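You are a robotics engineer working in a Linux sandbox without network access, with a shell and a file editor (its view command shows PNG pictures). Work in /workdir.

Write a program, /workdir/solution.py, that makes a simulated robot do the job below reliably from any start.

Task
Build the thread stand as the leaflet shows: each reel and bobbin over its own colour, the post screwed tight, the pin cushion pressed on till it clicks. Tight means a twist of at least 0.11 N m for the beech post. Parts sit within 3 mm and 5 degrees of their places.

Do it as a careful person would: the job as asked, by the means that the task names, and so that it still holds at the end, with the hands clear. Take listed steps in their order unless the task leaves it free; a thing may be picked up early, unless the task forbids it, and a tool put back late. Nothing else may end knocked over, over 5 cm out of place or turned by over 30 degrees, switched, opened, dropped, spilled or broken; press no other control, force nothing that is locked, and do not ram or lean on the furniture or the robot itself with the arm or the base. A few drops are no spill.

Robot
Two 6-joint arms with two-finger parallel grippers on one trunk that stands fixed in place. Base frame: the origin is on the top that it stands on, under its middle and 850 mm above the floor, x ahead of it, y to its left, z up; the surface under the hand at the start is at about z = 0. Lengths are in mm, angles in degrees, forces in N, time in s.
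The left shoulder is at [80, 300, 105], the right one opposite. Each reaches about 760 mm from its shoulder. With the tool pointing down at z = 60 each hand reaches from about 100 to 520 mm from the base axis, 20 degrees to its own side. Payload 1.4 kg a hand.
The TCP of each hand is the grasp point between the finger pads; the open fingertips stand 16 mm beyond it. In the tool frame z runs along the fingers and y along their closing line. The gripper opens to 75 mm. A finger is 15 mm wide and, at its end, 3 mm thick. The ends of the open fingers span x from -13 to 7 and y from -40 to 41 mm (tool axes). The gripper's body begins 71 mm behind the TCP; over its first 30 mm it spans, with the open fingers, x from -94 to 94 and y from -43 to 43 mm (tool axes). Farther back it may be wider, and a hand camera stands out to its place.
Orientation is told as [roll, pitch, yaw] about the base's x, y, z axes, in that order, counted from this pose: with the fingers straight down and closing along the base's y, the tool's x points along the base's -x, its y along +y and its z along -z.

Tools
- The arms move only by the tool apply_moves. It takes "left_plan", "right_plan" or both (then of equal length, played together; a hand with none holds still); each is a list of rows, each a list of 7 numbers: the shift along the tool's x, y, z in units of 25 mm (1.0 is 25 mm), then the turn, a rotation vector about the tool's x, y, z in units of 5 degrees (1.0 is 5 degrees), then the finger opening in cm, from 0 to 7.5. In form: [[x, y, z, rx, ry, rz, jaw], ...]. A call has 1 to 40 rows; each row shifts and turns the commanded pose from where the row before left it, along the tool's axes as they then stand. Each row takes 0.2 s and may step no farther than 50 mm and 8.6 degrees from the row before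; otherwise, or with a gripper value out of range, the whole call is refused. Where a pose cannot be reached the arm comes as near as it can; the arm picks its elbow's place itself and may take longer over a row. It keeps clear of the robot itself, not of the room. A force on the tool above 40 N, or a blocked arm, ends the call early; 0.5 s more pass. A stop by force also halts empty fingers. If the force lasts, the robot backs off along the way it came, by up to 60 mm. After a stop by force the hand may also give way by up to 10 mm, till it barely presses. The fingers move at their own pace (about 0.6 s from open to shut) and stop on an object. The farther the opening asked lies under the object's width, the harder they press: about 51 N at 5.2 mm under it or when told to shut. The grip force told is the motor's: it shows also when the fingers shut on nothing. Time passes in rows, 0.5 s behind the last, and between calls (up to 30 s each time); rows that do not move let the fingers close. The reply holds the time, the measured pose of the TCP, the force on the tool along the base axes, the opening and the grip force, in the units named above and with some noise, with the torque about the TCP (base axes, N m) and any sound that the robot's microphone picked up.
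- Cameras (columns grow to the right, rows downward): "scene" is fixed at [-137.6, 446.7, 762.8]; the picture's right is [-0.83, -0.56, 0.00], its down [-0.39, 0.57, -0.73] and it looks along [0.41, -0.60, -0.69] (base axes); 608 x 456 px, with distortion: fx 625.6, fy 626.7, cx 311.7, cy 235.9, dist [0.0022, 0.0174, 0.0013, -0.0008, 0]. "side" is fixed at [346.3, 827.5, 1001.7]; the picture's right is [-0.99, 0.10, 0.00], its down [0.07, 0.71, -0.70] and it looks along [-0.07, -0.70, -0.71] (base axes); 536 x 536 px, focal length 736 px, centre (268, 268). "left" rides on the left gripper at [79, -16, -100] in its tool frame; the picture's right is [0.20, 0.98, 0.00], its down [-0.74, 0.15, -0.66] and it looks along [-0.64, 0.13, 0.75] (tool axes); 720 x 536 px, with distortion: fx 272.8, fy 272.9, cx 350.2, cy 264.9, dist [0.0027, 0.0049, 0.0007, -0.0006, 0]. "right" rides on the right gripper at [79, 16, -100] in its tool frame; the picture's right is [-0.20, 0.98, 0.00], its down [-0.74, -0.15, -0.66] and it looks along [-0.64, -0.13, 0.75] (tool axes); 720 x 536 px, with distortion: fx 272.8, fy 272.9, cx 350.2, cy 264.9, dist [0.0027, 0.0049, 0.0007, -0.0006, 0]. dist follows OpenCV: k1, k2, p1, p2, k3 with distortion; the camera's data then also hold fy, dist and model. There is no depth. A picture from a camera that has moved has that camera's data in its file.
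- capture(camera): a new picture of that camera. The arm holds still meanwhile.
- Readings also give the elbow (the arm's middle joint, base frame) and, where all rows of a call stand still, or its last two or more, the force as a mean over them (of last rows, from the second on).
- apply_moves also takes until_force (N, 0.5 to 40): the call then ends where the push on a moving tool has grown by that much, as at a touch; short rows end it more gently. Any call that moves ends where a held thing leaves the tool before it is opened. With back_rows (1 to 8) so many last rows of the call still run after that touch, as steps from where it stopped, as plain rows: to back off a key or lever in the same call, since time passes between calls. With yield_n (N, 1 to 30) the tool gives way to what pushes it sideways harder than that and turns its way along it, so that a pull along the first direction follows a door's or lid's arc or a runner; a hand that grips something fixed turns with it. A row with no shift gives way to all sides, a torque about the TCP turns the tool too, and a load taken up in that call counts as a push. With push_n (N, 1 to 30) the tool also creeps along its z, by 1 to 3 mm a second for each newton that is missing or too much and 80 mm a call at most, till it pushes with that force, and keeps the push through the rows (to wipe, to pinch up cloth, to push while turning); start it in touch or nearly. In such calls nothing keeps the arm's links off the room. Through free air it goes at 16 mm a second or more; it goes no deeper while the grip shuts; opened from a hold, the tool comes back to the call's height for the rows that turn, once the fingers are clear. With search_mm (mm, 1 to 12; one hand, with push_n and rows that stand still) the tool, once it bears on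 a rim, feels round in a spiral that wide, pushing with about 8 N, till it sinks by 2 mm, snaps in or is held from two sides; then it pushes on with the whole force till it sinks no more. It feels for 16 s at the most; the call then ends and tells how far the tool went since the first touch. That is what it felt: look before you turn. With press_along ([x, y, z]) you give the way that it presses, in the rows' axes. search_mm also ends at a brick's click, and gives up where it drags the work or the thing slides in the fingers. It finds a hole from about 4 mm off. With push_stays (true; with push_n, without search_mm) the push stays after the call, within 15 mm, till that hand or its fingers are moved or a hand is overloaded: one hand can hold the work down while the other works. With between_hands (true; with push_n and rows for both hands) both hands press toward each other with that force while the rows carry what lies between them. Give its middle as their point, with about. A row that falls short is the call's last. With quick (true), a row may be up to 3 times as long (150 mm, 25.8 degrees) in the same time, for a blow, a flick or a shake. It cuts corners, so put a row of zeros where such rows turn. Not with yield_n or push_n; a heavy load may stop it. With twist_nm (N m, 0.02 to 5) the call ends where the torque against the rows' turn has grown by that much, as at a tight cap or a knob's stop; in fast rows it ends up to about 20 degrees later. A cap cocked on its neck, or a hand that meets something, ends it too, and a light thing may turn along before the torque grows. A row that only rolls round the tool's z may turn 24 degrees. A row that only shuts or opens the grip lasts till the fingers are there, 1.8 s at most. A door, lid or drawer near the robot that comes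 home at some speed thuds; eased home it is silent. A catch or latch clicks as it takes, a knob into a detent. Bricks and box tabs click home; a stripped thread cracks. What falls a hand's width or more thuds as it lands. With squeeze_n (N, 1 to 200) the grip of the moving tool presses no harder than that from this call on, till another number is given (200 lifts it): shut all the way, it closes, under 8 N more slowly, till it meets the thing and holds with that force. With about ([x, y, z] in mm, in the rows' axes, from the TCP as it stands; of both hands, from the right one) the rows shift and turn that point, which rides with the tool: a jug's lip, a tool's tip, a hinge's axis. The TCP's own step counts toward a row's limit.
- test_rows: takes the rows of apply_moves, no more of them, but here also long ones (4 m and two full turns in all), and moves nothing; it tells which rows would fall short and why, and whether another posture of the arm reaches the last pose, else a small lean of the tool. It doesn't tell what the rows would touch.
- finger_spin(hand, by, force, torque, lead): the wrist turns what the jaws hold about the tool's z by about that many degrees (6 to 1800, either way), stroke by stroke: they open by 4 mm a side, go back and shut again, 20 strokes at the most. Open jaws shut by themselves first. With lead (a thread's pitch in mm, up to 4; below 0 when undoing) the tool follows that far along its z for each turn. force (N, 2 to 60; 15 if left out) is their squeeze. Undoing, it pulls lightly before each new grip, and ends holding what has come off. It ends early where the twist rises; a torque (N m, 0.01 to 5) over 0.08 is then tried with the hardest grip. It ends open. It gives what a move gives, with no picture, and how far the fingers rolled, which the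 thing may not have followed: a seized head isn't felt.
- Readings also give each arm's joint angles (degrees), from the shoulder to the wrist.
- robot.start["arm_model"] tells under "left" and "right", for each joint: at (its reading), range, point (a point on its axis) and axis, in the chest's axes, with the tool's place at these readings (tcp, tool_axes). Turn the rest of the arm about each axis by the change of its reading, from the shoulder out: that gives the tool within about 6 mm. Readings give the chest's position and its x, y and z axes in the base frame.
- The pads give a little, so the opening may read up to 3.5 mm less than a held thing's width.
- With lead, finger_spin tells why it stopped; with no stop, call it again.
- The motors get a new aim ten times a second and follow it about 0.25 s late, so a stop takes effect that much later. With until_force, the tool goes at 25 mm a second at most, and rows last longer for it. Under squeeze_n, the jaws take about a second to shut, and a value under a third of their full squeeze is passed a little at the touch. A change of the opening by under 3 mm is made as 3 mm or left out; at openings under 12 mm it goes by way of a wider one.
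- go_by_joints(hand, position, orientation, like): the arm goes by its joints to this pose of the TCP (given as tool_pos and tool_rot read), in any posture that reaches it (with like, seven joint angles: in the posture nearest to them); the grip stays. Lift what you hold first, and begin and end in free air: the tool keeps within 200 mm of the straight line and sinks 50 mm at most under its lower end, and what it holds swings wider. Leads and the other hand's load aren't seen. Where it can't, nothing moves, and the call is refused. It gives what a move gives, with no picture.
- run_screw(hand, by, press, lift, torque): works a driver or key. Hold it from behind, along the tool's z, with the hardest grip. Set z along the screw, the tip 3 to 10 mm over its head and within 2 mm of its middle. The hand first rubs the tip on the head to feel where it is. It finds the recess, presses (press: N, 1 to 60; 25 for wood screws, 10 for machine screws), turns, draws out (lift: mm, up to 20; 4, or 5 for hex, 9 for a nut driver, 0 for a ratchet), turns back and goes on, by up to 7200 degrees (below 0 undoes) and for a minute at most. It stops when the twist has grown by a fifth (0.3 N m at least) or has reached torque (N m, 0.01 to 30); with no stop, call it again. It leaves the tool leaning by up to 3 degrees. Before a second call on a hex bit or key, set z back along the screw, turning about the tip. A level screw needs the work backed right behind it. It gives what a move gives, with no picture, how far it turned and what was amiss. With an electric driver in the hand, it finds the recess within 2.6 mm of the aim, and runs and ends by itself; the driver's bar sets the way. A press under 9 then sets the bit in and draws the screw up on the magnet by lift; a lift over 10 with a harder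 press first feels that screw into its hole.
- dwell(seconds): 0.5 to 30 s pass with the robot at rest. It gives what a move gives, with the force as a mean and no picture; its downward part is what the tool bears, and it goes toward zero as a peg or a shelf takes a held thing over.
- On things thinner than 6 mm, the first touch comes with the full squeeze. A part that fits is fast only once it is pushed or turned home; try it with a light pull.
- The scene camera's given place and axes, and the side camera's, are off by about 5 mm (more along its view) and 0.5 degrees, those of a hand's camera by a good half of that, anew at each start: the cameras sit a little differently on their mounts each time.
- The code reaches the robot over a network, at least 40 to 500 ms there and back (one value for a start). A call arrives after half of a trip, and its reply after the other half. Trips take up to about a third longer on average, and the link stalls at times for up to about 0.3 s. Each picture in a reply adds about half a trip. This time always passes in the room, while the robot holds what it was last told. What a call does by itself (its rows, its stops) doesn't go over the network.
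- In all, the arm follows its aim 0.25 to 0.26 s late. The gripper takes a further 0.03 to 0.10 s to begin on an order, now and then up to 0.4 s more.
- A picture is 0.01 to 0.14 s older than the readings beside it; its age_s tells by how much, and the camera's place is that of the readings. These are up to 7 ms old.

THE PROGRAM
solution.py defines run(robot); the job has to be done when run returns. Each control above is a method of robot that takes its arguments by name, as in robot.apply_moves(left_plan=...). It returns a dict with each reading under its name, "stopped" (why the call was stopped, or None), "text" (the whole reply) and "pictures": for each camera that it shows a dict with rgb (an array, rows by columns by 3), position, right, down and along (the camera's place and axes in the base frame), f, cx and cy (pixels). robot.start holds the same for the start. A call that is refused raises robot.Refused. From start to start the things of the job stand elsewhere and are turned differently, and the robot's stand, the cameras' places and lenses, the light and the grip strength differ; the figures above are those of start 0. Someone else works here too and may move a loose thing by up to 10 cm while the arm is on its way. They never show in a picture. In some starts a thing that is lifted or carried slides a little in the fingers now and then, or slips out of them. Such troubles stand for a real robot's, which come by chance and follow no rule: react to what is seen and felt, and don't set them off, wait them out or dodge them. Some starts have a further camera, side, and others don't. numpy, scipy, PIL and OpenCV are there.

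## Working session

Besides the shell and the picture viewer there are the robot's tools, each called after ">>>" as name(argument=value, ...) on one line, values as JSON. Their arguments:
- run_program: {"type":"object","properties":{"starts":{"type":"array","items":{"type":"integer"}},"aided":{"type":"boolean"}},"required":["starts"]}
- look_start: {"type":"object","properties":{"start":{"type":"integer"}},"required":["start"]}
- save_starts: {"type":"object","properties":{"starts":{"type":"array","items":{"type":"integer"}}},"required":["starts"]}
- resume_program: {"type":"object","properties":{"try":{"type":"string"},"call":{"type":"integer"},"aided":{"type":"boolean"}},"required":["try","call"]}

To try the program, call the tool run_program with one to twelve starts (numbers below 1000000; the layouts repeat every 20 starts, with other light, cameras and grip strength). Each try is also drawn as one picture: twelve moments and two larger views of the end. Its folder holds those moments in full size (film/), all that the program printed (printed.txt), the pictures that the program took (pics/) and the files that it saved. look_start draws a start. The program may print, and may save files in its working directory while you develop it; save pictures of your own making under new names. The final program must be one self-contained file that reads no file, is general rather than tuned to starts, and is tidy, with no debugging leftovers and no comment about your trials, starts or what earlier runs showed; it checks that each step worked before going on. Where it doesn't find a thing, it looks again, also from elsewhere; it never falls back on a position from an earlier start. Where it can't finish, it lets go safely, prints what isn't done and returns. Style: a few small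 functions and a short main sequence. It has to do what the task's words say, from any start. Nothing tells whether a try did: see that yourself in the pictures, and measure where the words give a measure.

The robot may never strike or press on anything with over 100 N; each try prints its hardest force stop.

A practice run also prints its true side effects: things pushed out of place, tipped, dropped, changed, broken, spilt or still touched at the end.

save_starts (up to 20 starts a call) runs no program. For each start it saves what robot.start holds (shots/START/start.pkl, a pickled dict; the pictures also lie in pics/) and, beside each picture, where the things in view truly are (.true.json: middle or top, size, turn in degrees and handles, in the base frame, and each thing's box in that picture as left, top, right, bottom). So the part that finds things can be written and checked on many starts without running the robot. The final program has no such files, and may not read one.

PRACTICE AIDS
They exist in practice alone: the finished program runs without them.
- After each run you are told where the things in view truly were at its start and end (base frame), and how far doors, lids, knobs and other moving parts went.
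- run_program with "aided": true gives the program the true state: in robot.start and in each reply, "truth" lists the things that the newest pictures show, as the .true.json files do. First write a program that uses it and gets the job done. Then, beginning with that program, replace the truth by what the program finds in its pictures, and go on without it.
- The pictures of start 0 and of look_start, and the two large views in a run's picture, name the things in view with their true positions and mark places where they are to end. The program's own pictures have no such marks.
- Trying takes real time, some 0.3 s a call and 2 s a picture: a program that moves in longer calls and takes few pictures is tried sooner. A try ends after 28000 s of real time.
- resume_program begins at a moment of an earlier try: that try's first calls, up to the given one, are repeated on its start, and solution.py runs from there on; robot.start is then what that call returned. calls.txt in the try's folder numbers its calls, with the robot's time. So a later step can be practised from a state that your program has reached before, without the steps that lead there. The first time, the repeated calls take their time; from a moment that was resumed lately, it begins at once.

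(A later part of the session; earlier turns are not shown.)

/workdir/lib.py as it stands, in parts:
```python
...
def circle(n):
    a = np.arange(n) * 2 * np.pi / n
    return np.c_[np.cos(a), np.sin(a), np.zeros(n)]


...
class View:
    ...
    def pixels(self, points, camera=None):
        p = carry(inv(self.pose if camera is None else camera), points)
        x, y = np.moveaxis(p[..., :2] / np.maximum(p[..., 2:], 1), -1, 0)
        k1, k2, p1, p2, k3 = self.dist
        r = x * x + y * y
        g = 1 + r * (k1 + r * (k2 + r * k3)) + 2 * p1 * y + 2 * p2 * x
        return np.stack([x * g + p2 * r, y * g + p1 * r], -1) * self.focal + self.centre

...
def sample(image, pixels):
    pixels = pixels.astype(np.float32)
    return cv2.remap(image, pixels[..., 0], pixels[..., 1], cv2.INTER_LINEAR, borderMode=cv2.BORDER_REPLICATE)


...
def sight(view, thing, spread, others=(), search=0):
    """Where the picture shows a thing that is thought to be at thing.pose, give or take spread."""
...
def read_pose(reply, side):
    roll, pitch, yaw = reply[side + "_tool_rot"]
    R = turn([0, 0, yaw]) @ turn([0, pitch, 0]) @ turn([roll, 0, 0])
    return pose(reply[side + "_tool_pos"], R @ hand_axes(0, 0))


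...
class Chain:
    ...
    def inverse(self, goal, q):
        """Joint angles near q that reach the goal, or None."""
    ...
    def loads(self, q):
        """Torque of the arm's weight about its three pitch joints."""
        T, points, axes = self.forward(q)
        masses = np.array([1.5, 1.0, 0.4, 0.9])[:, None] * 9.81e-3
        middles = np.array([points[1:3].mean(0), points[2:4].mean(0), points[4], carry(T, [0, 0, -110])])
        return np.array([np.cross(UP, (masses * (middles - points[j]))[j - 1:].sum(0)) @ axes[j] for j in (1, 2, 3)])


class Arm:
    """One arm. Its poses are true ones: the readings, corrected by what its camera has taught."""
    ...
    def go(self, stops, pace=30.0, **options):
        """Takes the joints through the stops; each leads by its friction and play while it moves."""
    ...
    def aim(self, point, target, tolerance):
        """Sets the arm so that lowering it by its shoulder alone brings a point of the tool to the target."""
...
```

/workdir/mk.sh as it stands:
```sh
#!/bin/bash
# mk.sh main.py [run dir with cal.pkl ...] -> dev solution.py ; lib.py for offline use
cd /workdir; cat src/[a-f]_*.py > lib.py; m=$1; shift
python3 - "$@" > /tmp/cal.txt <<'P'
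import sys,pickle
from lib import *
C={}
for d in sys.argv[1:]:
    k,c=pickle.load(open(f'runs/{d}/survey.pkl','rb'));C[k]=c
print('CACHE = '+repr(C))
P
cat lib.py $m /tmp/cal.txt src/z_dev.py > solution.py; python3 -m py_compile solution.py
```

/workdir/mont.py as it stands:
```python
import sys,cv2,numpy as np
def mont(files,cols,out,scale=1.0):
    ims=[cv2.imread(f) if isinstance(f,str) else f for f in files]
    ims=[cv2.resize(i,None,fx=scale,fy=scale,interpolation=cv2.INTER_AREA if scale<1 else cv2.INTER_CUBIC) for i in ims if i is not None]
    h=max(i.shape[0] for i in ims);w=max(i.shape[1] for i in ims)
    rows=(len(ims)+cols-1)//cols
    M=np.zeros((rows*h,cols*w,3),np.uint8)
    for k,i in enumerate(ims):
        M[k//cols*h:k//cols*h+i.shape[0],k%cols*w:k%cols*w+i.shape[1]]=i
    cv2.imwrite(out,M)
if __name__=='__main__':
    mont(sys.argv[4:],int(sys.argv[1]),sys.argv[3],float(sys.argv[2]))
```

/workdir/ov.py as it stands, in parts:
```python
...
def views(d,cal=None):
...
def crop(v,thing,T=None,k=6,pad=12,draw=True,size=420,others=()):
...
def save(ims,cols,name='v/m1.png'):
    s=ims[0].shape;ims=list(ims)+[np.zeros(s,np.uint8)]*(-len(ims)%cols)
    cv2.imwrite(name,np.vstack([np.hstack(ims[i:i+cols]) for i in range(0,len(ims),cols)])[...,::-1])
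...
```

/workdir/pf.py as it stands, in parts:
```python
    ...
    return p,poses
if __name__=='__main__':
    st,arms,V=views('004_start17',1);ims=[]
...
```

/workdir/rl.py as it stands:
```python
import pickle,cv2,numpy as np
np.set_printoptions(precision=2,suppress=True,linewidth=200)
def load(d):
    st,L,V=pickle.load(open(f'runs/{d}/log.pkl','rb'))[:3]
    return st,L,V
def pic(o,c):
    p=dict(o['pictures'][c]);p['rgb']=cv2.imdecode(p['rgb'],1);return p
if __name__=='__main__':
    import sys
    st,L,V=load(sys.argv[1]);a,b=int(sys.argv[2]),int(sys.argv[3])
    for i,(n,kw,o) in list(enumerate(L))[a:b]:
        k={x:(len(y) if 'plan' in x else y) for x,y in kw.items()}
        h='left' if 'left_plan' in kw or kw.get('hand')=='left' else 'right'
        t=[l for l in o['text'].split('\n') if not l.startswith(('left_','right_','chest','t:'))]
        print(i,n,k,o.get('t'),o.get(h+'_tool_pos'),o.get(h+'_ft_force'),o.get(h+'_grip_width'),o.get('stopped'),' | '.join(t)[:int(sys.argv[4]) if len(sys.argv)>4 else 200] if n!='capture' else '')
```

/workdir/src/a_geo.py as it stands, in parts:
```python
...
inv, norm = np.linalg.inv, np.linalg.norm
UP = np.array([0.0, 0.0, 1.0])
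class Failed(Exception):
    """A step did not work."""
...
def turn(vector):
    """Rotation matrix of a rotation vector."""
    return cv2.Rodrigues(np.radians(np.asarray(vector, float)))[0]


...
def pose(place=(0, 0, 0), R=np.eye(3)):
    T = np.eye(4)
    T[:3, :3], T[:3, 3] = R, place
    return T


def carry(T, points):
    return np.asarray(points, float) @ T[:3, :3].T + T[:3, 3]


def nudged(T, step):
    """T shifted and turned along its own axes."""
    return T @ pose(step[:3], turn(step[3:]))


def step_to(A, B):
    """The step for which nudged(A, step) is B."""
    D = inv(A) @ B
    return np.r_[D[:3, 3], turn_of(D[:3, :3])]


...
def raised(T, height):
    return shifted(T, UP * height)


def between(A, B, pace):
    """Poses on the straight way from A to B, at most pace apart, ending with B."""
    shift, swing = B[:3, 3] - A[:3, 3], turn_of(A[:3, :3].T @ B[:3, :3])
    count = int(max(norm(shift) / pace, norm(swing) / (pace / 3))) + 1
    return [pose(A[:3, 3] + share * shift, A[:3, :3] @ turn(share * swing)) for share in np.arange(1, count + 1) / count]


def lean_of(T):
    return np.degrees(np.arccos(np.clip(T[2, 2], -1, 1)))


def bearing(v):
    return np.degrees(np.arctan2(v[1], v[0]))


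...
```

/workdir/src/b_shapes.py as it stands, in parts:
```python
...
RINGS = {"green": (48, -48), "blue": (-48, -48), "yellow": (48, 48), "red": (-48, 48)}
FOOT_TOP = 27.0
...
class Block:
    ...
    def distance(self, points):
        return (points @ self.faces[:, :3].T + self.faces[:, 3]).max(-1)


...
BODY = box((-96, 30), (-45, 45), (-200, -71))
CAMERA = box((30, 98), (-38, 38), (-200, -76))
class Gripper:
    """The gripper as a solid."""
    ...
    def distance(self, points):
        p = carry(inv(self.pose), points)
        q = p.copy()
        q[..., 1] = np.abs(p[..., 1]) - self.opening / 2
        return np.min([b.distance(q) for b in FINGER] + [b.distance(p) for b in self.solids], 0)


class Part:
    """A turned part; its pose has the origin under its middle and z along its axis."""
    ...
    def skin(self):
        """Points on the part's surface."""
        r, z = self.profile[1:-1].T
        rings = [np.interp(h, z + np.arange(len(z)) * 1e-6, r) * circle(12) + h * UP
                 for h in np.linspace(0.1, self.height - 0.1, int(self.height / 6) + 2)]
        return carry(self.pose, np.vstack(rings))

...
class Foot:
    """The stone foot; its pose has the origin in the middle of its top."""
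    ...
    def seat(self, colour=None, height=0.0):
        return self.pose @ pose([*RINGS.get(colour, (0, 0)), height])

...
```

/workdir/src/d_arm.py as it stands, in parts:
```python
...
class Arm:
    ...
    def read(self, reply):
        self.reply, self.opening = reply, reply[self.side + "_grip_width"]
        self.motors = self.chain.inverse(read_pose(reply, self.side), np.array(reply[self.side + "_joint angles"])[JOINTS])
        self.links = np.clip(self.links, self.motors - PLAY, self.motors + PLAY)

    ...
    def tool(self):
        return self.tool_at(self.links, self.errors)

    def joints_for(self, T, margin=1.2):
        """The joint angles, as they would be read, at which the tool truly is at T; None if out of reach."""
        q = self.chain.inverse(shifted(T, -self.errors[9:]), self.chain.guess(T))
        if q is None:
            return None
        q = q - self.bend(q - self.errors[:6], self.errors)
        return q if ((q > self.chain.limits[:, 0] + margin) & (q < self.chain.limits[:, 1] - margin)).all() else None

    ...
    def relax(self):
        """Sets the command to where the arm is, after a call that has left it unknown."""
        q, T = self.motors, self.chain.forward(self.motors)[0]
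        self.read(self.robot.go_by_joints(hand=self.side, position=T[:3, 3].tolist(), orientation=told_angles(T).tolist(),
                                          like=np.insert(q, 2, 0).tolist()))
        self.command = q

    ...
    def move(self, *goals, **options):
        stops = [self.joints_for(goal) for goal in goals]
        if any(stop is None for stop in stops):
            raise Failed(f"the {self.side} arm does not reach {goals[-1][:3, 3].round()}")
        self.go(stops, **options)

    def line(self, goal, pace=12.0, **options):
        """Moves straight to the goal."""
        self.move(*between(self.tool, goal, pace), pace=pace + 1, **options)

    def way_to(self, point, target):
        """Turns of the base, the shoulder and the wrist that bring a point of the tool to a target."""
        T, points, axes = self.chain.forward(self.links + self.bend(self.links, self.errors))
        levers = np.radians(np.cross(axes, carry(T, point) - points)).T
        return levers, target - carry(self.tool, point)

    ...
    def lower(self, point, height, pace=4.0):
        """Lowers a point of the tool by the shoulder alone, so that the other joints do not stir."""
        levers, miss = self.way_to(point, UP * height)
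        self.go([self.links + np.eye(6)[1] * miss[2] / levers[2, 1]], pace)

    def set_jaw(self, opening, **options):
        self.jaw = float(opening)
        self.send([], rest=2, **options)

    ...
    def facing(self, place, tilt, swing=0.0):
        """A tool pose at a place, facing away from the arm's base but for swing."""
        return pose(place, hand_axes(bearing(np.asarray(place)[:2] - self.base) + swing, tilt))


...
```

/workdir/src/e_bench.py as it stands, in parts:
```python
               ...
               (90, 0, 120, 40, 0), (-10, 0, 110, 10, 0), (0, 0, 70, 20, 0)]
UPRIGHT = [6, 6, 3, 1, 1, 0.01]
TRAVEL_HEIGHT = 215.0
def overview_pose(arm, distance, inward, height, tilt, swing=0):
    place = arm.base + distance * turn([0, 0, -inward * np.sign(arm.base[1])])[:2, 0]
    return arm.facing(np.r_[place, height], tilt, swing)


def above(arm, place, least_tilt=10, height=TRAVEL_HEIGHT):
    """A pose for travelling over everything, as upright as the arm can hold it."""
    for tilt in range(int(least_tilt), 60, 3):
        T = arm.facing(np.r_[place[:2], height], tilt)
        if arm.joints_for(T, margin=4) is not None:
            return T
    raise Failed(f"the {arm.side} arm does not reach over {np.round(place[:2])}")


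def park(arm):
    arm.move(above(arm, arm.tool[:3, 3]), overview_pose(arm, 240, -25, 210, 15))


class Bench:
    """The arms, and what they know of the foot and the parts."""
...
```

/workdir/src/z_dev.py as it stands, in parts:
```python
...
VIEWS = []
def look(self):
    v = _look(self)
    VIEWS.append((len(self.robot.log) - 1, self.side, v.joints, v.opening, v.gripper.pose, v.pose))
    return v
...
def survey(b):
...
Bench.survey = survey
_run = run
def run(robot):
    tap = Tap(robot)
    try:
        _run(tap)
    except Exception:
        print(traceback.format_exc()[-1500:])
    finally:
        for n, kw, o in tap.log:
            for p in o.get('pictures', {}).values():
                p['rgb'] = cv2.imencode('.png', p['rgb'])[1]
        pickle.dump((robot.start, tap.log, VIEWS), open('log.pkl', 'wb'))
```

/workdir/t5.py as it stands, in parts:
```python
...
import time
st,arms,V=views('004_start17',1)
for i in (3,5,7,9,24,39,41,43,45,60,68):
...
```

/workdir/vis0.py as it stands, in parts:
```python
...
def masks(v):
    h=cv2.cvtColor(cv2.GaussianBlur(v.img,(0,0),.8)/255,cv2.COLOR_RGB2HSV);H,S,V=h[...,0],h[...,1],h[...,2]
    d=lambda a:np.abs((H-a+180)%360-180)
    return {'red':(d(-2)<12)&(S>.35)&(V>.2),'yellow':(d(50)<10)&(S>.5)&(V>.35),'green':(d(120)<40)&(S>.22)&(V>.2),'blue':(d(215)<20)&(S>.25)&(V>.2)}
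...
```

```bash
cd /workdir && cat > src/f_job.py <<'E'


# ---------------------------------------------------------------- planning

# Where each kind is gripped: height on the part, its width there, and how far beyond the TCP that lies.
HOLDS = {"post": (78, 26.2, 0), "spindle": (62, 5.6, 0), "reel": (30, 30.6, 0), "bobbin": (10, 20.4, 10),
         "cushion": (20, 46.4, 0)}
ROOM = 8.0      # between each open finger and the part
HOVER = 52.0    # from where the hand looks at a part before it takes it
Plan = namedtuple("Plan", "arm tilt pick_swing place_swing")


def grip_pose(arm, part, T, tilt, swing):
    """The tool's pose for holding a part that is at T."""
    height, _, beyond = HOLDS[part.kind]
    return nudged(arm.facing(carry(T, UP * height), tilt, swing), [0, 0, -beyond, 0, 0, 0])


def obstacles(bench, part, around=None):
    """Points on all other parts, but for those that stand right at a given place."""
    others = [p for p in bench.parts if p is not part and (around is None or norm(p.pose[:2, 3] - around[:2]) > 8)]
    return np.vstack([p.skin() for p in others])


def clearance(T, opening, points):
    near = points[norm(points - T[:3, 3], axis=1) < 190]
    camera_height = carry(T, [98, 0, -76])[2] - FOOT_TOP
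    return Gripper(T, opening, (BODY, CAMERA)).distance(near).min(initial=camera_height)


def best_swing(bench, arm, part, T, tilt, rise):
    """The merit of the best swing for gripping a part at T and moving it up by rise, and that swing."""
    points, best = obstacles(bench, part, T[:3, 3]), (-np.inf, 0)
    for swing in sorted(range(-108, 109, 12), key=abs):
        poses = [raised(grip_pose(arm, part, T, tilt, swing), h) for h in np.linspace(0, rise, 4)]
        if 10 - abs(swing) / 25 > best[0] and all(arm.joints_for(P, 3) is not None for P in poses[::3]):
            room = min(clearance(P, HOLDS[part.kind][1] + 2 * ROOM, points) for P in poses)
            best = max(best, (min(room, 10) - abs(swing) / 25, swing))
    return best


def plan_for(bench, part, seat, rise, tilts=(12, 17, 22, 28, 35)):
    """The best arm and grip for taking a part to its seat."""
    merits = {}
    for arm, tilt in itertools.product(bench.arms, tilts):
        (pick, pick_swing), (place, place_swing) = (best_swing(bench, arm, part, T, tilt, h)
                                                    for T, h in ((part.pose, HOVER), (seat, rise)))
        merits[Plan(arm, tilt, pick_swing, place_swing)] = min(pick, place) + (pick + place) / 10 - tilt / 8
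    best = max(merits, key=merits.get)
    if merits[best] < -6:
        raise Failed(f"no arm can take the {part.name} to its place")
    return best


def lifted(arm, T, height):
    """T raised to a height, and tilted as far as that takes."""
    T = raised(T, max(height - T[2, 3], 0))
    axis = turn([0, 0, bearing(T[:2, 3] - arm.base)])[:, 1]
    for tilt in (0, -4, 4, -8, 8, -12, -16, -20, -25, -30):
        there = pose(T[:3, 3], turn(tilt * axis) @ T[:3, :3])
        if arm.joints_for(there, 2.5) is not None:
            return there
    return None


def travel(bench, arm, goal):
    """Takes the hand to the goal by the lowest way that is clear."""
    for other in bench.arms:
        if other is not arm and norm(other.tool[:2, 3] - overview_pose(other, *PARKED)[:2, 3]) > 30:
            travel(bench, other, overview_pose(other, *PARKED))
    points, best = obstacles(bench, arm.held), (-np.inf, None)
    for height in (90, 120, 150, 175, 200, 225, 250):
        corners = [arm.tool, lifted(arm, arm.tool, height), lifted(arm, goal, height), goal]
        if any(corner is None for corner in corners):
            continue
        poses = [P for A, B in zip(corners, corners[1:]) for P in between(A, B, 25)]
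        stops = [arm.joints_for(P) for P in poses]
        if all(stop is not None for stop in stops):
            room = min(min(clearance(P, max(arm.opening, arm.jaw), points), swept(arm, P, points)) for P in poses)
            best = max(best, (min(room, 18) - height / 100, stops), key=lambda b: b[0])
    if best[0] < -2:
        raise Failed(f"the {arm.side} arm finds no clear way to {goal[:3, 3].round()}")
    arm.go(best[1])


def swept(arm, T, points):
    """The room round what the hand holds when it is at T."""
    if arm.held is None:
        return np.inf
    arm.held.pose = T @ arm.grasp
    return arm.held.distance(points).min(initial=arm.held.pose[2, 3] - FOOT_TOP + 18)


# ---------------------------------------------------------------- handling

IN_HAND = [2, 1, 2, 1, 2.5, 0.01]


def upright(T, height=None):
    return pose([*T[:2, 3], T[2, 3] if height is None else height])


def see(bench, view, thing, spread, search=12):
    """Corrects a thing's pose by a view, if that shows it."""
    seen = sight(view, thing, spread, [t for t in [bench.foot, *bench.parts] if t is not thing], search)
    if seen.score > 0.4:
        thing.pose = seen.pose
    return seen.score > 0.4


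def look_at_held(bench, arm):
    arm.held.pose = arm.tool @ arm.grasp
    view = arm.look()
    if arm.opening < HOLDS[arm.held.kind][1] - 4.5 or not see(bench, view, arm.held, IN_HAND, 6):
        raise Failed(f"the {arm.held.name} is not in the hand")
    arm.grasp = inv(arm.tool) @ arm.held.pose
    return view


def settle(arm, goal, tolerance=1.5):
    for _ in range(3):
        if norm(arm.tool[:3, 3] - goal[:3, 3]) > tolerance:
            arm.move(goal)


def take(bench, part, plan):
    arm, width = plan.arm, HOLDS[part.kind][1]

    def grip():
        return grip_pose(arm, part, part.pose, plan.tilt, plan.pick_swing)
    arm.jaw = width + 2 * ROOM
    travel(bench, arm, raised(grip(), HOVER))
    for height, spread in ((HOVER, [5, 5, 2, 0.7, 0.7, 0.01]), (0, [2, 2, 1, 0.5, 0.5, 0.01])):
        if not see(bench, arm.look(), part, spread, 15):
            raise Failed(f"the {part.name} is not where it was")
        if height:
            settle(arm, raised(grip(), height), 3)
            arm.line(grip())
        settle(arm, grip())
    arm.set_jaw(0)
    grasp = inv(arm.tool) @ part.pose
    axis = grasp[:3, 2] * [1, 0, 1] / norm(grasp[::2, 2])
    arm.held, arm.grasp = part, pose(grasp[:3, 3] * [1, 0, 1], np.c_[np.cross([0, 1, 0], axis), [0, 1, 0], axis])
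    part.sunk = 0.0
    arm.line(raised(arm.tool, HOVER))
    look_at_held(bench, arm)


def carrying_pose(arm, seat, swing):
    """The tool's pose at which the held part sits at the seat."""
    heading = bearing(seat[:2, 3] - arm.base) + swing - bearing(seat[:2, 0])
    return seat @ pose(R=turn([0, 0, heading])) @ inv(arm.grasp)


def line_up(bench, arm, entry, swing, support=None, tolerance=0.7):
    """Brings the held part to just above the pose that entry() gives, at which it begins to go in."""
    travel(bench, arm, carrying_pose(arm, raised(entry(), 18), swing))
    for attempt in range(5):
        view = look_at_held(bench, arm)
        if not see(bench, view, bench.foot, [3, 3, 2, 1, 1, 1]):
            raise Failed("the foot is not where it was")
        if attempt == 0:
            arm.line(carrying_pose(arm, raised(entry(), 6), swing))
        else:
            levers, miss = arm.way_to(arm.grasp[:3, 3], entry()[:3, 3])
            if norm(miss - levers[:, 1] * miss[2] / levers[2, 1]) < tolerance:
                return
        arm.aim(arm.grasp[:3, 3], entry()[:3, 3], tolerance * 0.8)


def let_go(arm, rise):
    part = arm.held
    part.pose = arm.tool @ arm.grasp
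    arm.set_jaw(HOLDS[part.kind][1] + 2 * ROOM)
    arm.held = None
    arm.line(raised(arm.tool, rise))
E
python3 - <<'E'
s=open('/workdir/src/e_bench.py').read()
s=s.replace("overview_pose(arm, 240, -25, 210, 15))","overview_pose(arm, *PARKED))").replace("UPRIGHT = [","PARKED = (240, -25, 200, 15)\nUPRIGHT = [").replace("arm.joints_for(T, margin=4)","arm.joints_for(T, 4)")
open('/workdir/src/e_bench.py','w').write(s)
s=open('/workdir/src/z_dev.py').read()
s=s.replace("_run = run","""_see = see
def see(bench, view, thing, spread, search=12):
    before = thing.pose
    _sight = globals()['sight']; got = []
    def sight_(*a, **k):
        got.append(_sight(*a, **k)); return got[-1]
    globals()['sight'] = sight_
    try: ok = _see(bench, view, thing, spread, search)
    finally: globals()['sight'] = _sight
    SEEN.append((VIEWS[-1][0], thing.kind, getattr(thing, 'colour', None), getattr(thing, 'sunk', 0), before, thing.pose, got[-1].score, spread))
    if VERBOSE: print(' see', VIEWS[-1][0], thing.name, round(got[-1].score, 2), got[-1].count, step_to(before, thing.pose)[:5].round(1))
    return ok
SEEN = []
_run = run""").replace("tap.log, VIEWS)","tap.log, VIEWS, SEEN)")
open('/workdir/src/z_dev.py','w').write(s)
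E
cat > x4.py <<'E'
VERBOSE = True
def tr(robot, word, near):
    ts = [t for t in robot.truth if word in t['name'] and 'tray' not in t['name']]
    t = min(ts, key=lambda t: norm(np.array(t['centre']) - near), default=None)
    return t and (t['centre'], t['tilt'])
def run(robot):
    b = Bench(robot); b.survey()
    sp = sorted([p for p in b.parts if p.kind == 'spindle'], key=lambda p: p.pose[1, 3])
    for part, colour in zip(sp, RINGS):
        plan = plan_for(b, part, b.foot.seat(colour, -18), 40)
        arm = plan.arm
        print(colour, arm.side, plan[1:])
        take(b, part, plan)
        print('width', arm.opening, 'grasp', arm.grasp[:3, 3], 'centre', carry(part.pose, UP * 44.5), tr(robot, 'spindle', part.pose[:3, 3]))
        entry = lambda: b.foot.seat(colour)
        line_up(b, arm, entry, plan.place_swing)
        tip = arm.grasp[:3, 3]
        rel = lambda: carry(inv(entry()), carry(arm.tool, tip))
        print('lined', rel(), 'lean', round(lean_of(inv(entry()) @ arm.tool @ arm.grasp), 1))
        arm.lower(tip, entry()[2, 3] - 5); print('lowered', rel(), arm.reply[arm.side + '_ft_force'])
        look_at_held(b, arm)
        if rel()[2] > -2.5:
            arm.read(robot.apply_moves(**{arm.side + '_plan': [[0.0] * 7] * 2}, push_n=6, search_mm=4, press_along=(-UP @ arm.tool[:3, :3]).tolist()))
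            print('search', rel(), arm.reply['stopped'], [l for l in arm.reply['text'].split('\n') if not l.startswith(('left_', 'right_', 'chest'))])
            arm.relax()
        arm.line(raised(arm.tool, -18 - rel()[2] - 3), pace=6); print('in', rel(), arm.reply[arm.side + '_ft_force'])
        let_go(arm, 50); part.sunk = 18
        part.pose = b.foot.seat(colour, -18)
        see(b, arm.look(), part, [1, 1, 3, 2, 2, .01]); print(tr(robot, 'spindle', part.pose[:3, 3]), tr(robot, 'foot', 0))
E
./mk.sh x4.py 006_start17
```

```text
(no output)
```

>>> run_program(starts=[17], aided=true)

```text
start 17: the program ran to its end; ended at 84 s after 53 calls; force stops 0; side effects: ts pin2 is still touched; picture: runs/008_start17/film.png
truly, at the start (base frame, mm): stone stand foot middle [300.0, -50.0, 21.0], turned -90.0 degrees; brass spindle middle [345.0, 232.0, 53.0], turned -90.0 degrees; red cotton reel middle [335.0, -300.0, 25.0], turned -90.0 degrees; red machine bobbin middle [265.0, -250.0, 10.0], turned -90.0 degrees; brass spindle middle [345.0, 187.0, 53.0], turned -90.0 degrees; blue cotton reel middle [335.0, -198.0, 25.0], turned -90.0 degrees; blue machine bobbin middle [265.0, -352.0, 10.0], turned -90.0 degrees; brass spindle middle [345.0, 143.0, 53.0], turned -90.0 degrees; yellow cotton reel middle [335.0, -352.0, 25.0], turned -90.0 degrees; yellow machine bobbin middle [265.0, -199.0, 10.0], turned -90.0 degrees; brass spindle middle [345.0, 97.0, 53.0], turned -90.0 degrees; green cotton reel middle [335.0, -249.0, 25.0], turned -90.0 degrees; green machine bobbin middle [265.0, -301.0, 10.0], turned -90.0 degrees; beech post middle [268.0, 210.0, 58.0], turned -90.0 degrees; purple pin cushion middle [268.0, 125.0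, 22.0], turned -90.0 degrees; reel tray middle [300.0, -275.0, 6.0], turned -90.0 degrees
truly, at the end (base frame, mm): stone stand foot middle [300.0, -50.0, 21.0], turned -90.0 degrees; brass spindle middle [345.0, 233.0, 53.0], turned -90.0 degrees; red cotton reel middle [335.0, -300.0, 25.0], turned -90.0 degrees; red machine bobbin middle [265.0, -250.0, 10.0], turned -90.0 degrees; brass spindle middle [345.0, 188.0, 53.0], turned -90.0 degrees; blue cotton reel middle [335.0, -198.0, 25.0], turned -90.0 degrees; blue machine bobbin middle [265.0, -352.0, 10.0], turned -90.0 degrees; brass spindle middle [253.0, -99.0, 67.0], turned -125.0 degrees; yellow cotton reel middle [335.0, -352.0, 25.0], turned -90.0 degrees; yellow machine bobbin middle [265.0, -199.0, 10.0], turned -90.0 degrees; brass spindle middle [348.0, -98.0, 54.0], turned -97.0 degrees; green cotton reel middle [335.0, -249.0, 25.0], turned -90.0 degrees; green machine bobbin middle [265.0, -301.0, 10.0], turned -90.0 degrees; beech post middle [268.0, 210.0, 58.0], turned -90.0 degrees; purple pin cushion middle [268.0, 125.0, 22.0], turned -90.0 degrees; reel tray middle [300.0, -275.0, 6.0], turned -90.0 degrees
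green right (17, -12, 0)
 see 5 brass spindle 0.92 88 [-0.1  1.6  1.2  0.1  0.4]
 see 10 brass spindle 0.94 88 [-0.5 -0.6 -0.3  0.1 -0.1]
 see 16 brass spindle 0.6 52 [ 0.1  0.   0.4 -0.1 -0.3]
width 4.6 grasp [12.19  0.03 52.21] centre [342.68  95.09 109.1 ] ([344.0, 96.0, 109.0], 1)
 see 18 brass spindle 0.57 52 [-0.3  0.   0.4 -0.2 -0.1]
 see 18 foot 0.93 263 [-0.7  1.1  0.1  0.2  0.4]
 see 21 brass spindle 0.59 51 [ 0.2  0.1  0.5 -0.  -1.3]
 see 21 foot 0.9 255 [-0.4  0.6 -0.4 -0.1 -0. ]
 see 23 brass spindle 0.64 52 [-0.1 -0.   0.2 -0.1 -0.4]
 see 23 foot 0.91 257 [ 0.1 -0.2  0.1  0.  -0. ]
lined [1.45 1.4  9.6 ] lean 2.1
lowered [-1.34 -0.59 -5.45] [-1.9, -1.2, -0.4]
 see 25 brass spindle 0.84 39 [-0.1  0.   0.2 -0.1  0. ]
in [ -1.55  -0.3  -16.88] [0.2, -0.6, 4.6]
 see 29 brass spindle 0.78 88 [-0.2  0.3  0.6  0.1 -0.4]
([348.0, -98.0, 54.0], 0) ([300.0, -50.0, 21.0], 0)
blue left (12, 0, 0)
 see 32 brass spindle 0.91 91 [-0.5  0.2  0.6  0.1  0.1]
 see 36 brass spindle 0.87 89 [ 0.2 -0.4  0.3 -0.1  0. ]
 see 40 brass spindle 0.58 61 [-0.5 -0.   0.1  0.2 -0.2]
width 4.6 grasp [13.03 -0.02 60.67] centre [341.38 140.93 102.66] ([343.0, 144.0, 101.0], 1)
 see 42 brass spindle 0.54 61 [ 0.3 -0.1 -0.   0.  -0. ]
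 see 42 foot 0.99 255 [ 2.2 -0.5 -0.1  0.  -0.2]
 see 45 brass spindle 0.45 61 [ 0.2  0.1 -0.  -0.  -0. ]
 see 45 foot 0.98 255 [-1.9 -1.3  0.4 -0.1 -0.1]
 see 50 brass spindle 0.49 61 [ 0.  -0.1 -0.  -0.1 -0.2]
 see 50 foot 0.98 256 [ 0.3 -0.4 -0.2 -0.1 -0. ]
lined [ 0.05 -1.12  7.04] lean 0.4
lowered [-0.48  1.34 -3.7 ] [-2.3, 3.7, -0.9]
 see 52 brass spindle 0.37 47 [ 0.  0.  0. -0. -0.]
Traceback (most recent call last):
  File "solution.py", line 1106, in run
    _run(tap)
    ~~~~^^^^^
  File "solution.py", line 1039, in run
    look_at_held(b, arm)
    ~~~~~~~~~~~~^^^^^^^^
  File "solution.py", line 957, in look_at_held
    raise Failed(f"the {arm.held.name} is not in the hand")
<run_path>.Failed: the brass spindle is not in the hand
```

```bash
cd /workdir && cat > sv.py <<'E'
from ov import *
import sys
def seen(d):
    st,arms,V=views(d);S=pickle.load(open(f'runs/{d}/log.pkl','rb'))[3];out=[]
    for i,kind,col,sunk,T0,T1,sc,spread in S:
        t=Foot(T1) if kind=='foot' else Part(kind,col,T1)
        if kind!='foot': t.sunk=sunk
        out.append((i,V[i],t,T0,sc,spread))
    return out
if __name__=='__main__':
    want=[int(a) for a in sys.argv[2].split(',')];foot=len(sys.argv)>3 and 'f' in sys.argv[3];draw=not(len(sys.argv)>3 and 'n' in sys.argv[3])
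    ims=[]
    for i,v,t,T0,sc,sp in seen(sys.argv[1]):
        if i in want and (t.kind=='foot')==foot:
            im=crop(v,t,size=460,pad=20,draw=draw);cv2.putText(im,f'{i} {sc:.2f}',(5,20),0,.7,(255,255,255),2);ims.append(im)
    save(ims,min(4,len(ims)))
E
python3 sv.py 008_start17 10,16,18,23,25,40,50,52
```

```text
(no output)
```

View /workdir/v/m1.png

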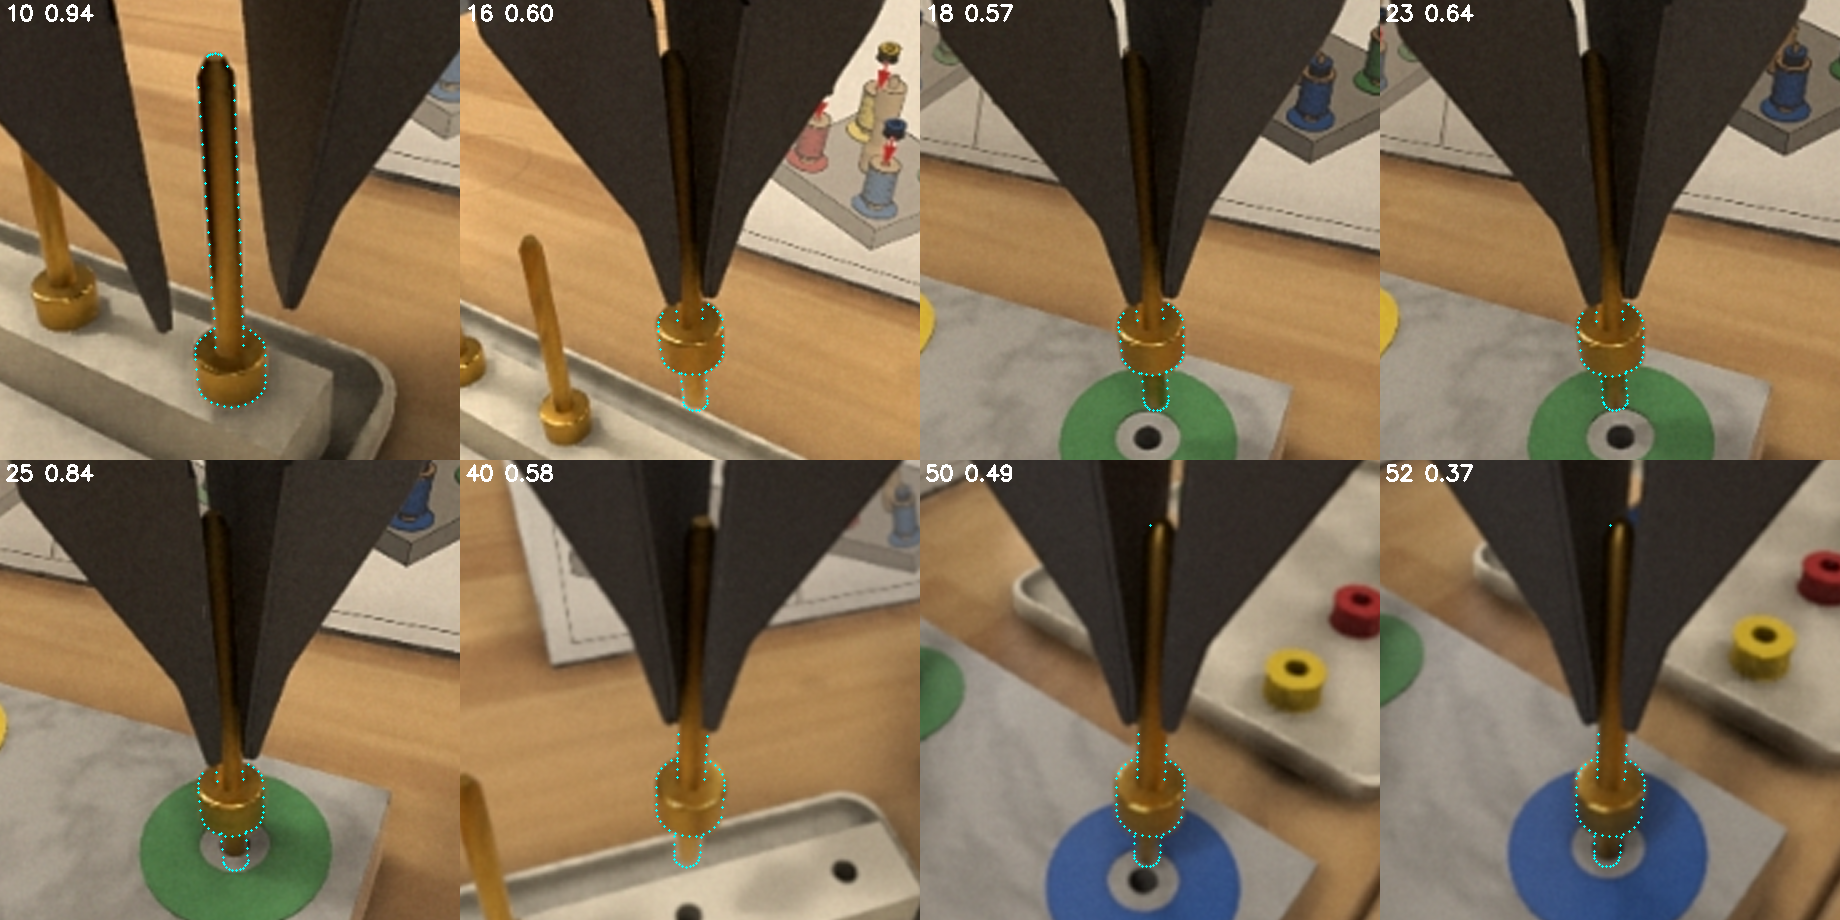

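```bash
cd /workdir && python3 rl.py 008_start17 4 30 60; python3 - <<'E'
from sv import *
S=seen('008_start17');ims=[]
for i,v,t,T0,sc,sp in S:
    if i in (18,23,42,50) and t.kind!='foot':
        c=Part('bobbin','brass',t.pose@pose([0,0,5]));ims.append(crop(v,c,size=460,pad=12,draw=False))
        px=v.pixels(carry(t.pose,[[0,0,3],[0,0,8],[0,0,22]]));print([cv2.cvtColor(sample(v.rgb,p[None,None])/255,cv2.COLOR_RGB2HSV).ravel() for p in px])
        v2=copy.copy(v);v2.rgb=np.dstack([v.masks['brass']]*3).astype('f');ims.append(crop(v2,c,size=460,pad=12,draw=False))
save(ims,4)
E
```

```text
4 apply_moves {'right_plan': 24} 14.8 [344.3, 102.0, 130.1] [-3.0, -4.3, -2.1] 21.6 None right joints allow a turn about the tool's z of: [110.0, -13
5 capture {'camera': 'right'} None None None None None 
6 apply_moves {'right_plan': 6} 17.4 [344.7, 104.2, 68.1] [3.4, 5.3, 0.2] 21.6 None right joints allow a turn about the tool's z of: [110.0, -13
7 apply_moves {'right_plan': 2} 18.7 [346.5, 103.3, 68.4] [2.3, 4.2, 1.2] 21.6 None right joints allow a turn about the tool's z of: [110.0, -13
8 apply_moves {'right_plan': 2} 19.9 [345.3, 103.8, 68.4] [3.5, 4.8, 1.7] 21.6 None right joints allow a turn about the tool's z of: [110.0, -13
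9 apply_moves {'right_plan': 2} 21.1 [346.0, 102.2, 68.5] [-0.6, 0.6, -2.0] 21.6 None right joints allow a turn about the tool's z of: [110.0, -13
10 capture {'camera': 'right'} None None None None None 
11 apply_moves {'right_plan': 2} 23.0 [345.8, 102.1, 68.7] [3.3, 3.1, 0.3] 21.6 None right joints allow a turn about the tool's z of: [110.0, -13
12 apply_moves {'right_plan': 2} 24.2 [345.6, 101.9, 67.6] [2.5, 2.9, 0.9] 21.6 None right joints allow a turn about the tool's z of: [110.0, -13
13 apply_moves {'right_plan': 2} 25.4 [345.1, 100.7, 68.2] [-0.7, 0.1, -1.7] 21.6 None right joints allow a turn about the tool's z of: [110.0, -13
14 apply_moves {'right_plan': 2} 26.9 [345.2, 100.7, 68.6] [-1.0, 0.2, 0.2] 4.6 None right joints allow a turn about the tool's z of: [110.0, -13
15 apply_moves {'right_plan': 6} 28.9 [343.8, 99.8, 123.2] [-2.3, -4.1, -2.2] 4.6 None right joints allow a turn about the tool's z of: [110.0, -13
16 capture {'camera': 'right'} None None None None None 
17 apply_moves {'right_plan': 11} 32.9 [349.1, -98.3, 97.2] [1.9, 1.6, -0.3] 4.6 None right joints allow a turn about the tool's z of: [120.0, -12
18 capture {'camera': 'right'} None None None None None 
19 apply_moves {'right_plan': 2} 34.7 [348.6, -97.1, 88.6] [-0.6, 0.4, 1.1] 4.6 None right joints allow a turn about the tool's z of: [120.0, -12
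20 apply_moves {'right_plan': 2} 36.0 [351.0, -96.5, 90.5] [-2.2, -1.1, -1.6] 4.6 None right joints allow a turn about the tool's z of: [120.0, -12
21 capture {'camera': 'right'} None None None None None 
22 apply_moves {'right_plan': 2} 37.9 [349.9, -93.6, 91.3] [-1.8, -1.6, -0.5] 4.6 None right joints allow a turn about the tool's z of: [120.0, -12
23 capture {'camera': 'right'} None None None None None 
24 apply_moves {'right_plan': 5} 40.4 [348.9, -94.2, 75.9] [-1.9, -1.2, -0.4] 4.6 None right joints allow a turn about the tool's z of: [120.0, -12
25 capture {'camera': 'right'} None None None None None 
26 apply_moves {'right_plan': 4} 42.6 [348.5, -94.0, 64.4] [0.2, -0.6, 4.6] 4.6 None right joints allow a turn about the tool's z of: [120.0, -12
27 apply_moves {'right_plan': 2} 44.9 [348.9, -94.8, 65.2] [-0.3, 0.0, -0.7] 21.6 None right joints allow a turn about the tool's z of: [120.0, -12
28 apply_moves {'right_plan': 6} 46.9 [347.6, -95.6, 111.8] [-0.5, 0.1, -2.2] 21.6 None right joints allow a turn about the tool's z of: [120.0, -12
29 capture {'camera': 'right'} None None None None None 
[array([54.89,  0.68,  0.32], dtype=float32), array([50.84,  0.75,  0.33], dtype=float32), array([34.43,  0.88,  0.46], dtype=float32)]
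[array([40.49,  0.71,  0.36], dtype=float32), array([44.12,  0.76,  0.33], dtype=float32), array([33.49,  0.88,  0.44], dtype=float32)]
[array([37.12,  0.42,  0.32], dtype=float32), array([33.5 ,  0.69,  0.4 ], dtype=float32), array([34.6 ,  0.84,  0.46], dtype=float32)]
[array([34.95,  0.57,  0.33], dtype=float32), array([37.41,  0.67,  0.34], dtype=float32), array([34.28,  0.84,  0.44], dtype=float32)]
```

View /workdir/v/m1.png

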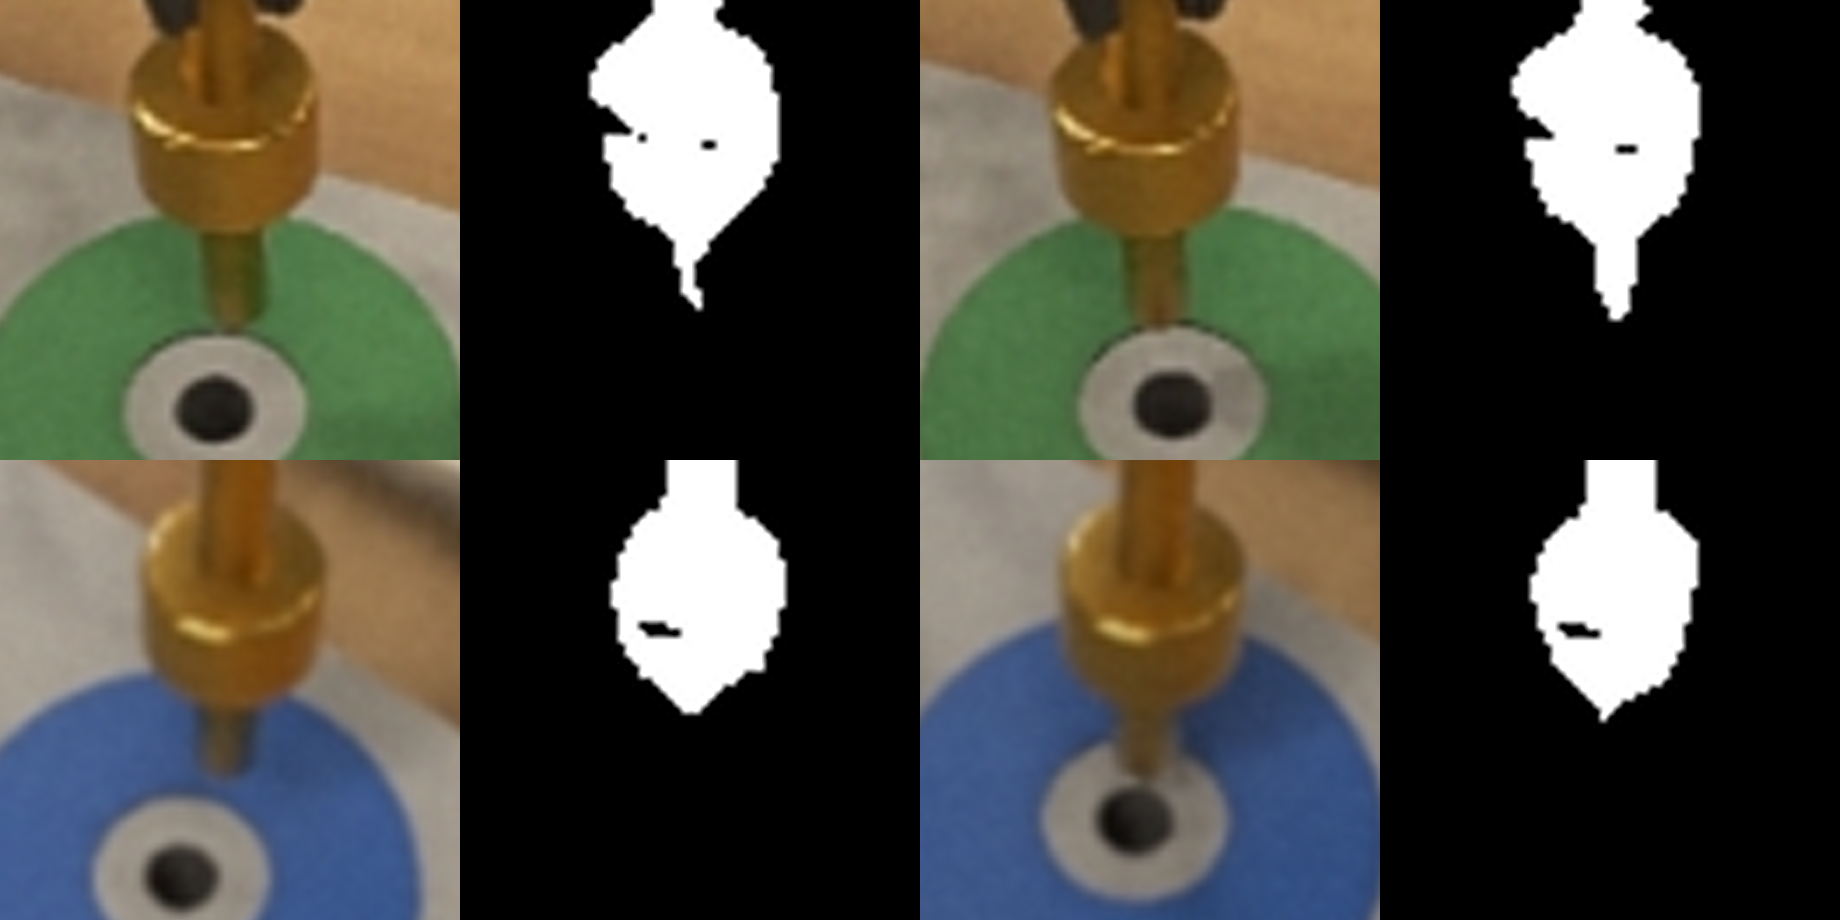

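```bash
cd /workdir && cat > lagdata.py <<'E'
from lib import *
from rl import *
class Rb: pass
def lagdata(d):
    st,L,V=load(d);rb=Rb();rb.start=st;out=[]
    for h in ('right','left'):
        A=Arm(rb,h);T=read_pose(st,h);c=A.motors
        for i,(n,kw,o) in enumerate(L):
            if n=='go_by_joints' and kw['hand']==h:
                T=read_pose({h+'_tool_pos':kw['position'],h+'_tool_rot':kw['orientation']},h);A.read(o);c=A.chain.inverse(T,A.motors)
            if h+'_plan' in kw or kw.get('hand')==h and n!='go_by_joints':
                if 'out of reach' in o['text'] or o['stopped'] or len(kw)>1: T=None
                if T is None: continue
                cs=[c]
                for r in kw[h+'_plan']: T=nudged(T,np.r_[np.array(r[:3])*25,np.array(r[3:6])*5]);cs.append(A.chain.inverse(T,cs[-1]))
                q0=A.motors;A.read(o);c=cs[-1];cs=np.array(cs)
                last=cs[-1]-cs[max(-len(cs),-5)]
                out.append((h,i,A.motors,c-A.motors,last,A.motors-q0,A.chain.loads(A.motors)))
    return out
if __name__=='__main__':
    import sys
    D=[]
    for d in sys.argv[1:]: D+=lagdata(d)
    import matplotlib;matplotlib.use('Agg')
E
python3 -c "import matplotlib" ; cat > t9.py <<'E'
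from lagdata import *
D=[]
for d in ('004_start17','006_start17','008_start17'): D+=lagdata(d)
im=np.full((900,1500,3),255,np.uint8)
for j in range(6):
    x0,y0=(j%3)*500,(j//3)*450
    cv2.line(im,(x0+10,y0+225),(x0+490,y0+225),(0,0,0))
    for y in(-2,-1,1,2): cv2.line(im,(x0+10,y0+225-100*y),(x0+490,y0+225-100*y),(200,200,200))
    R=[(d[6][j-1] if 1<=j<=3 else d[6][0],d[3][j],np.sign(d[4][j]),d[0]) for d in D if abs(d[4][j])>1 and abs(d[5][j])>.8]
    xs=np.array([r[0] for r in R]);lo,hi=xs.min(),xs.max()
    for x,y,s,h in R: cv2.circle(im,(int(x0+20+460*(x-lo)/(hi-lo)),int(y0+225-100*y)),4,(0,0,255) if s>0 else (255,0,0),-1 if h=='right' else 1)
    cv2.putText(im,f'j{j+1} load {lo:.1f}..{hi:.1f}',(x0+20,y0+20),0,.6,(0,0,0))
cv2.imwrite('v/m1.png',im)
E
python3 t9.py
```

```text
Traceback (most recent call last):
  File "<string>", line 1, in <module>
    import matplotlib
ModuleNotFoundError: No module named 'matplotlib'
```

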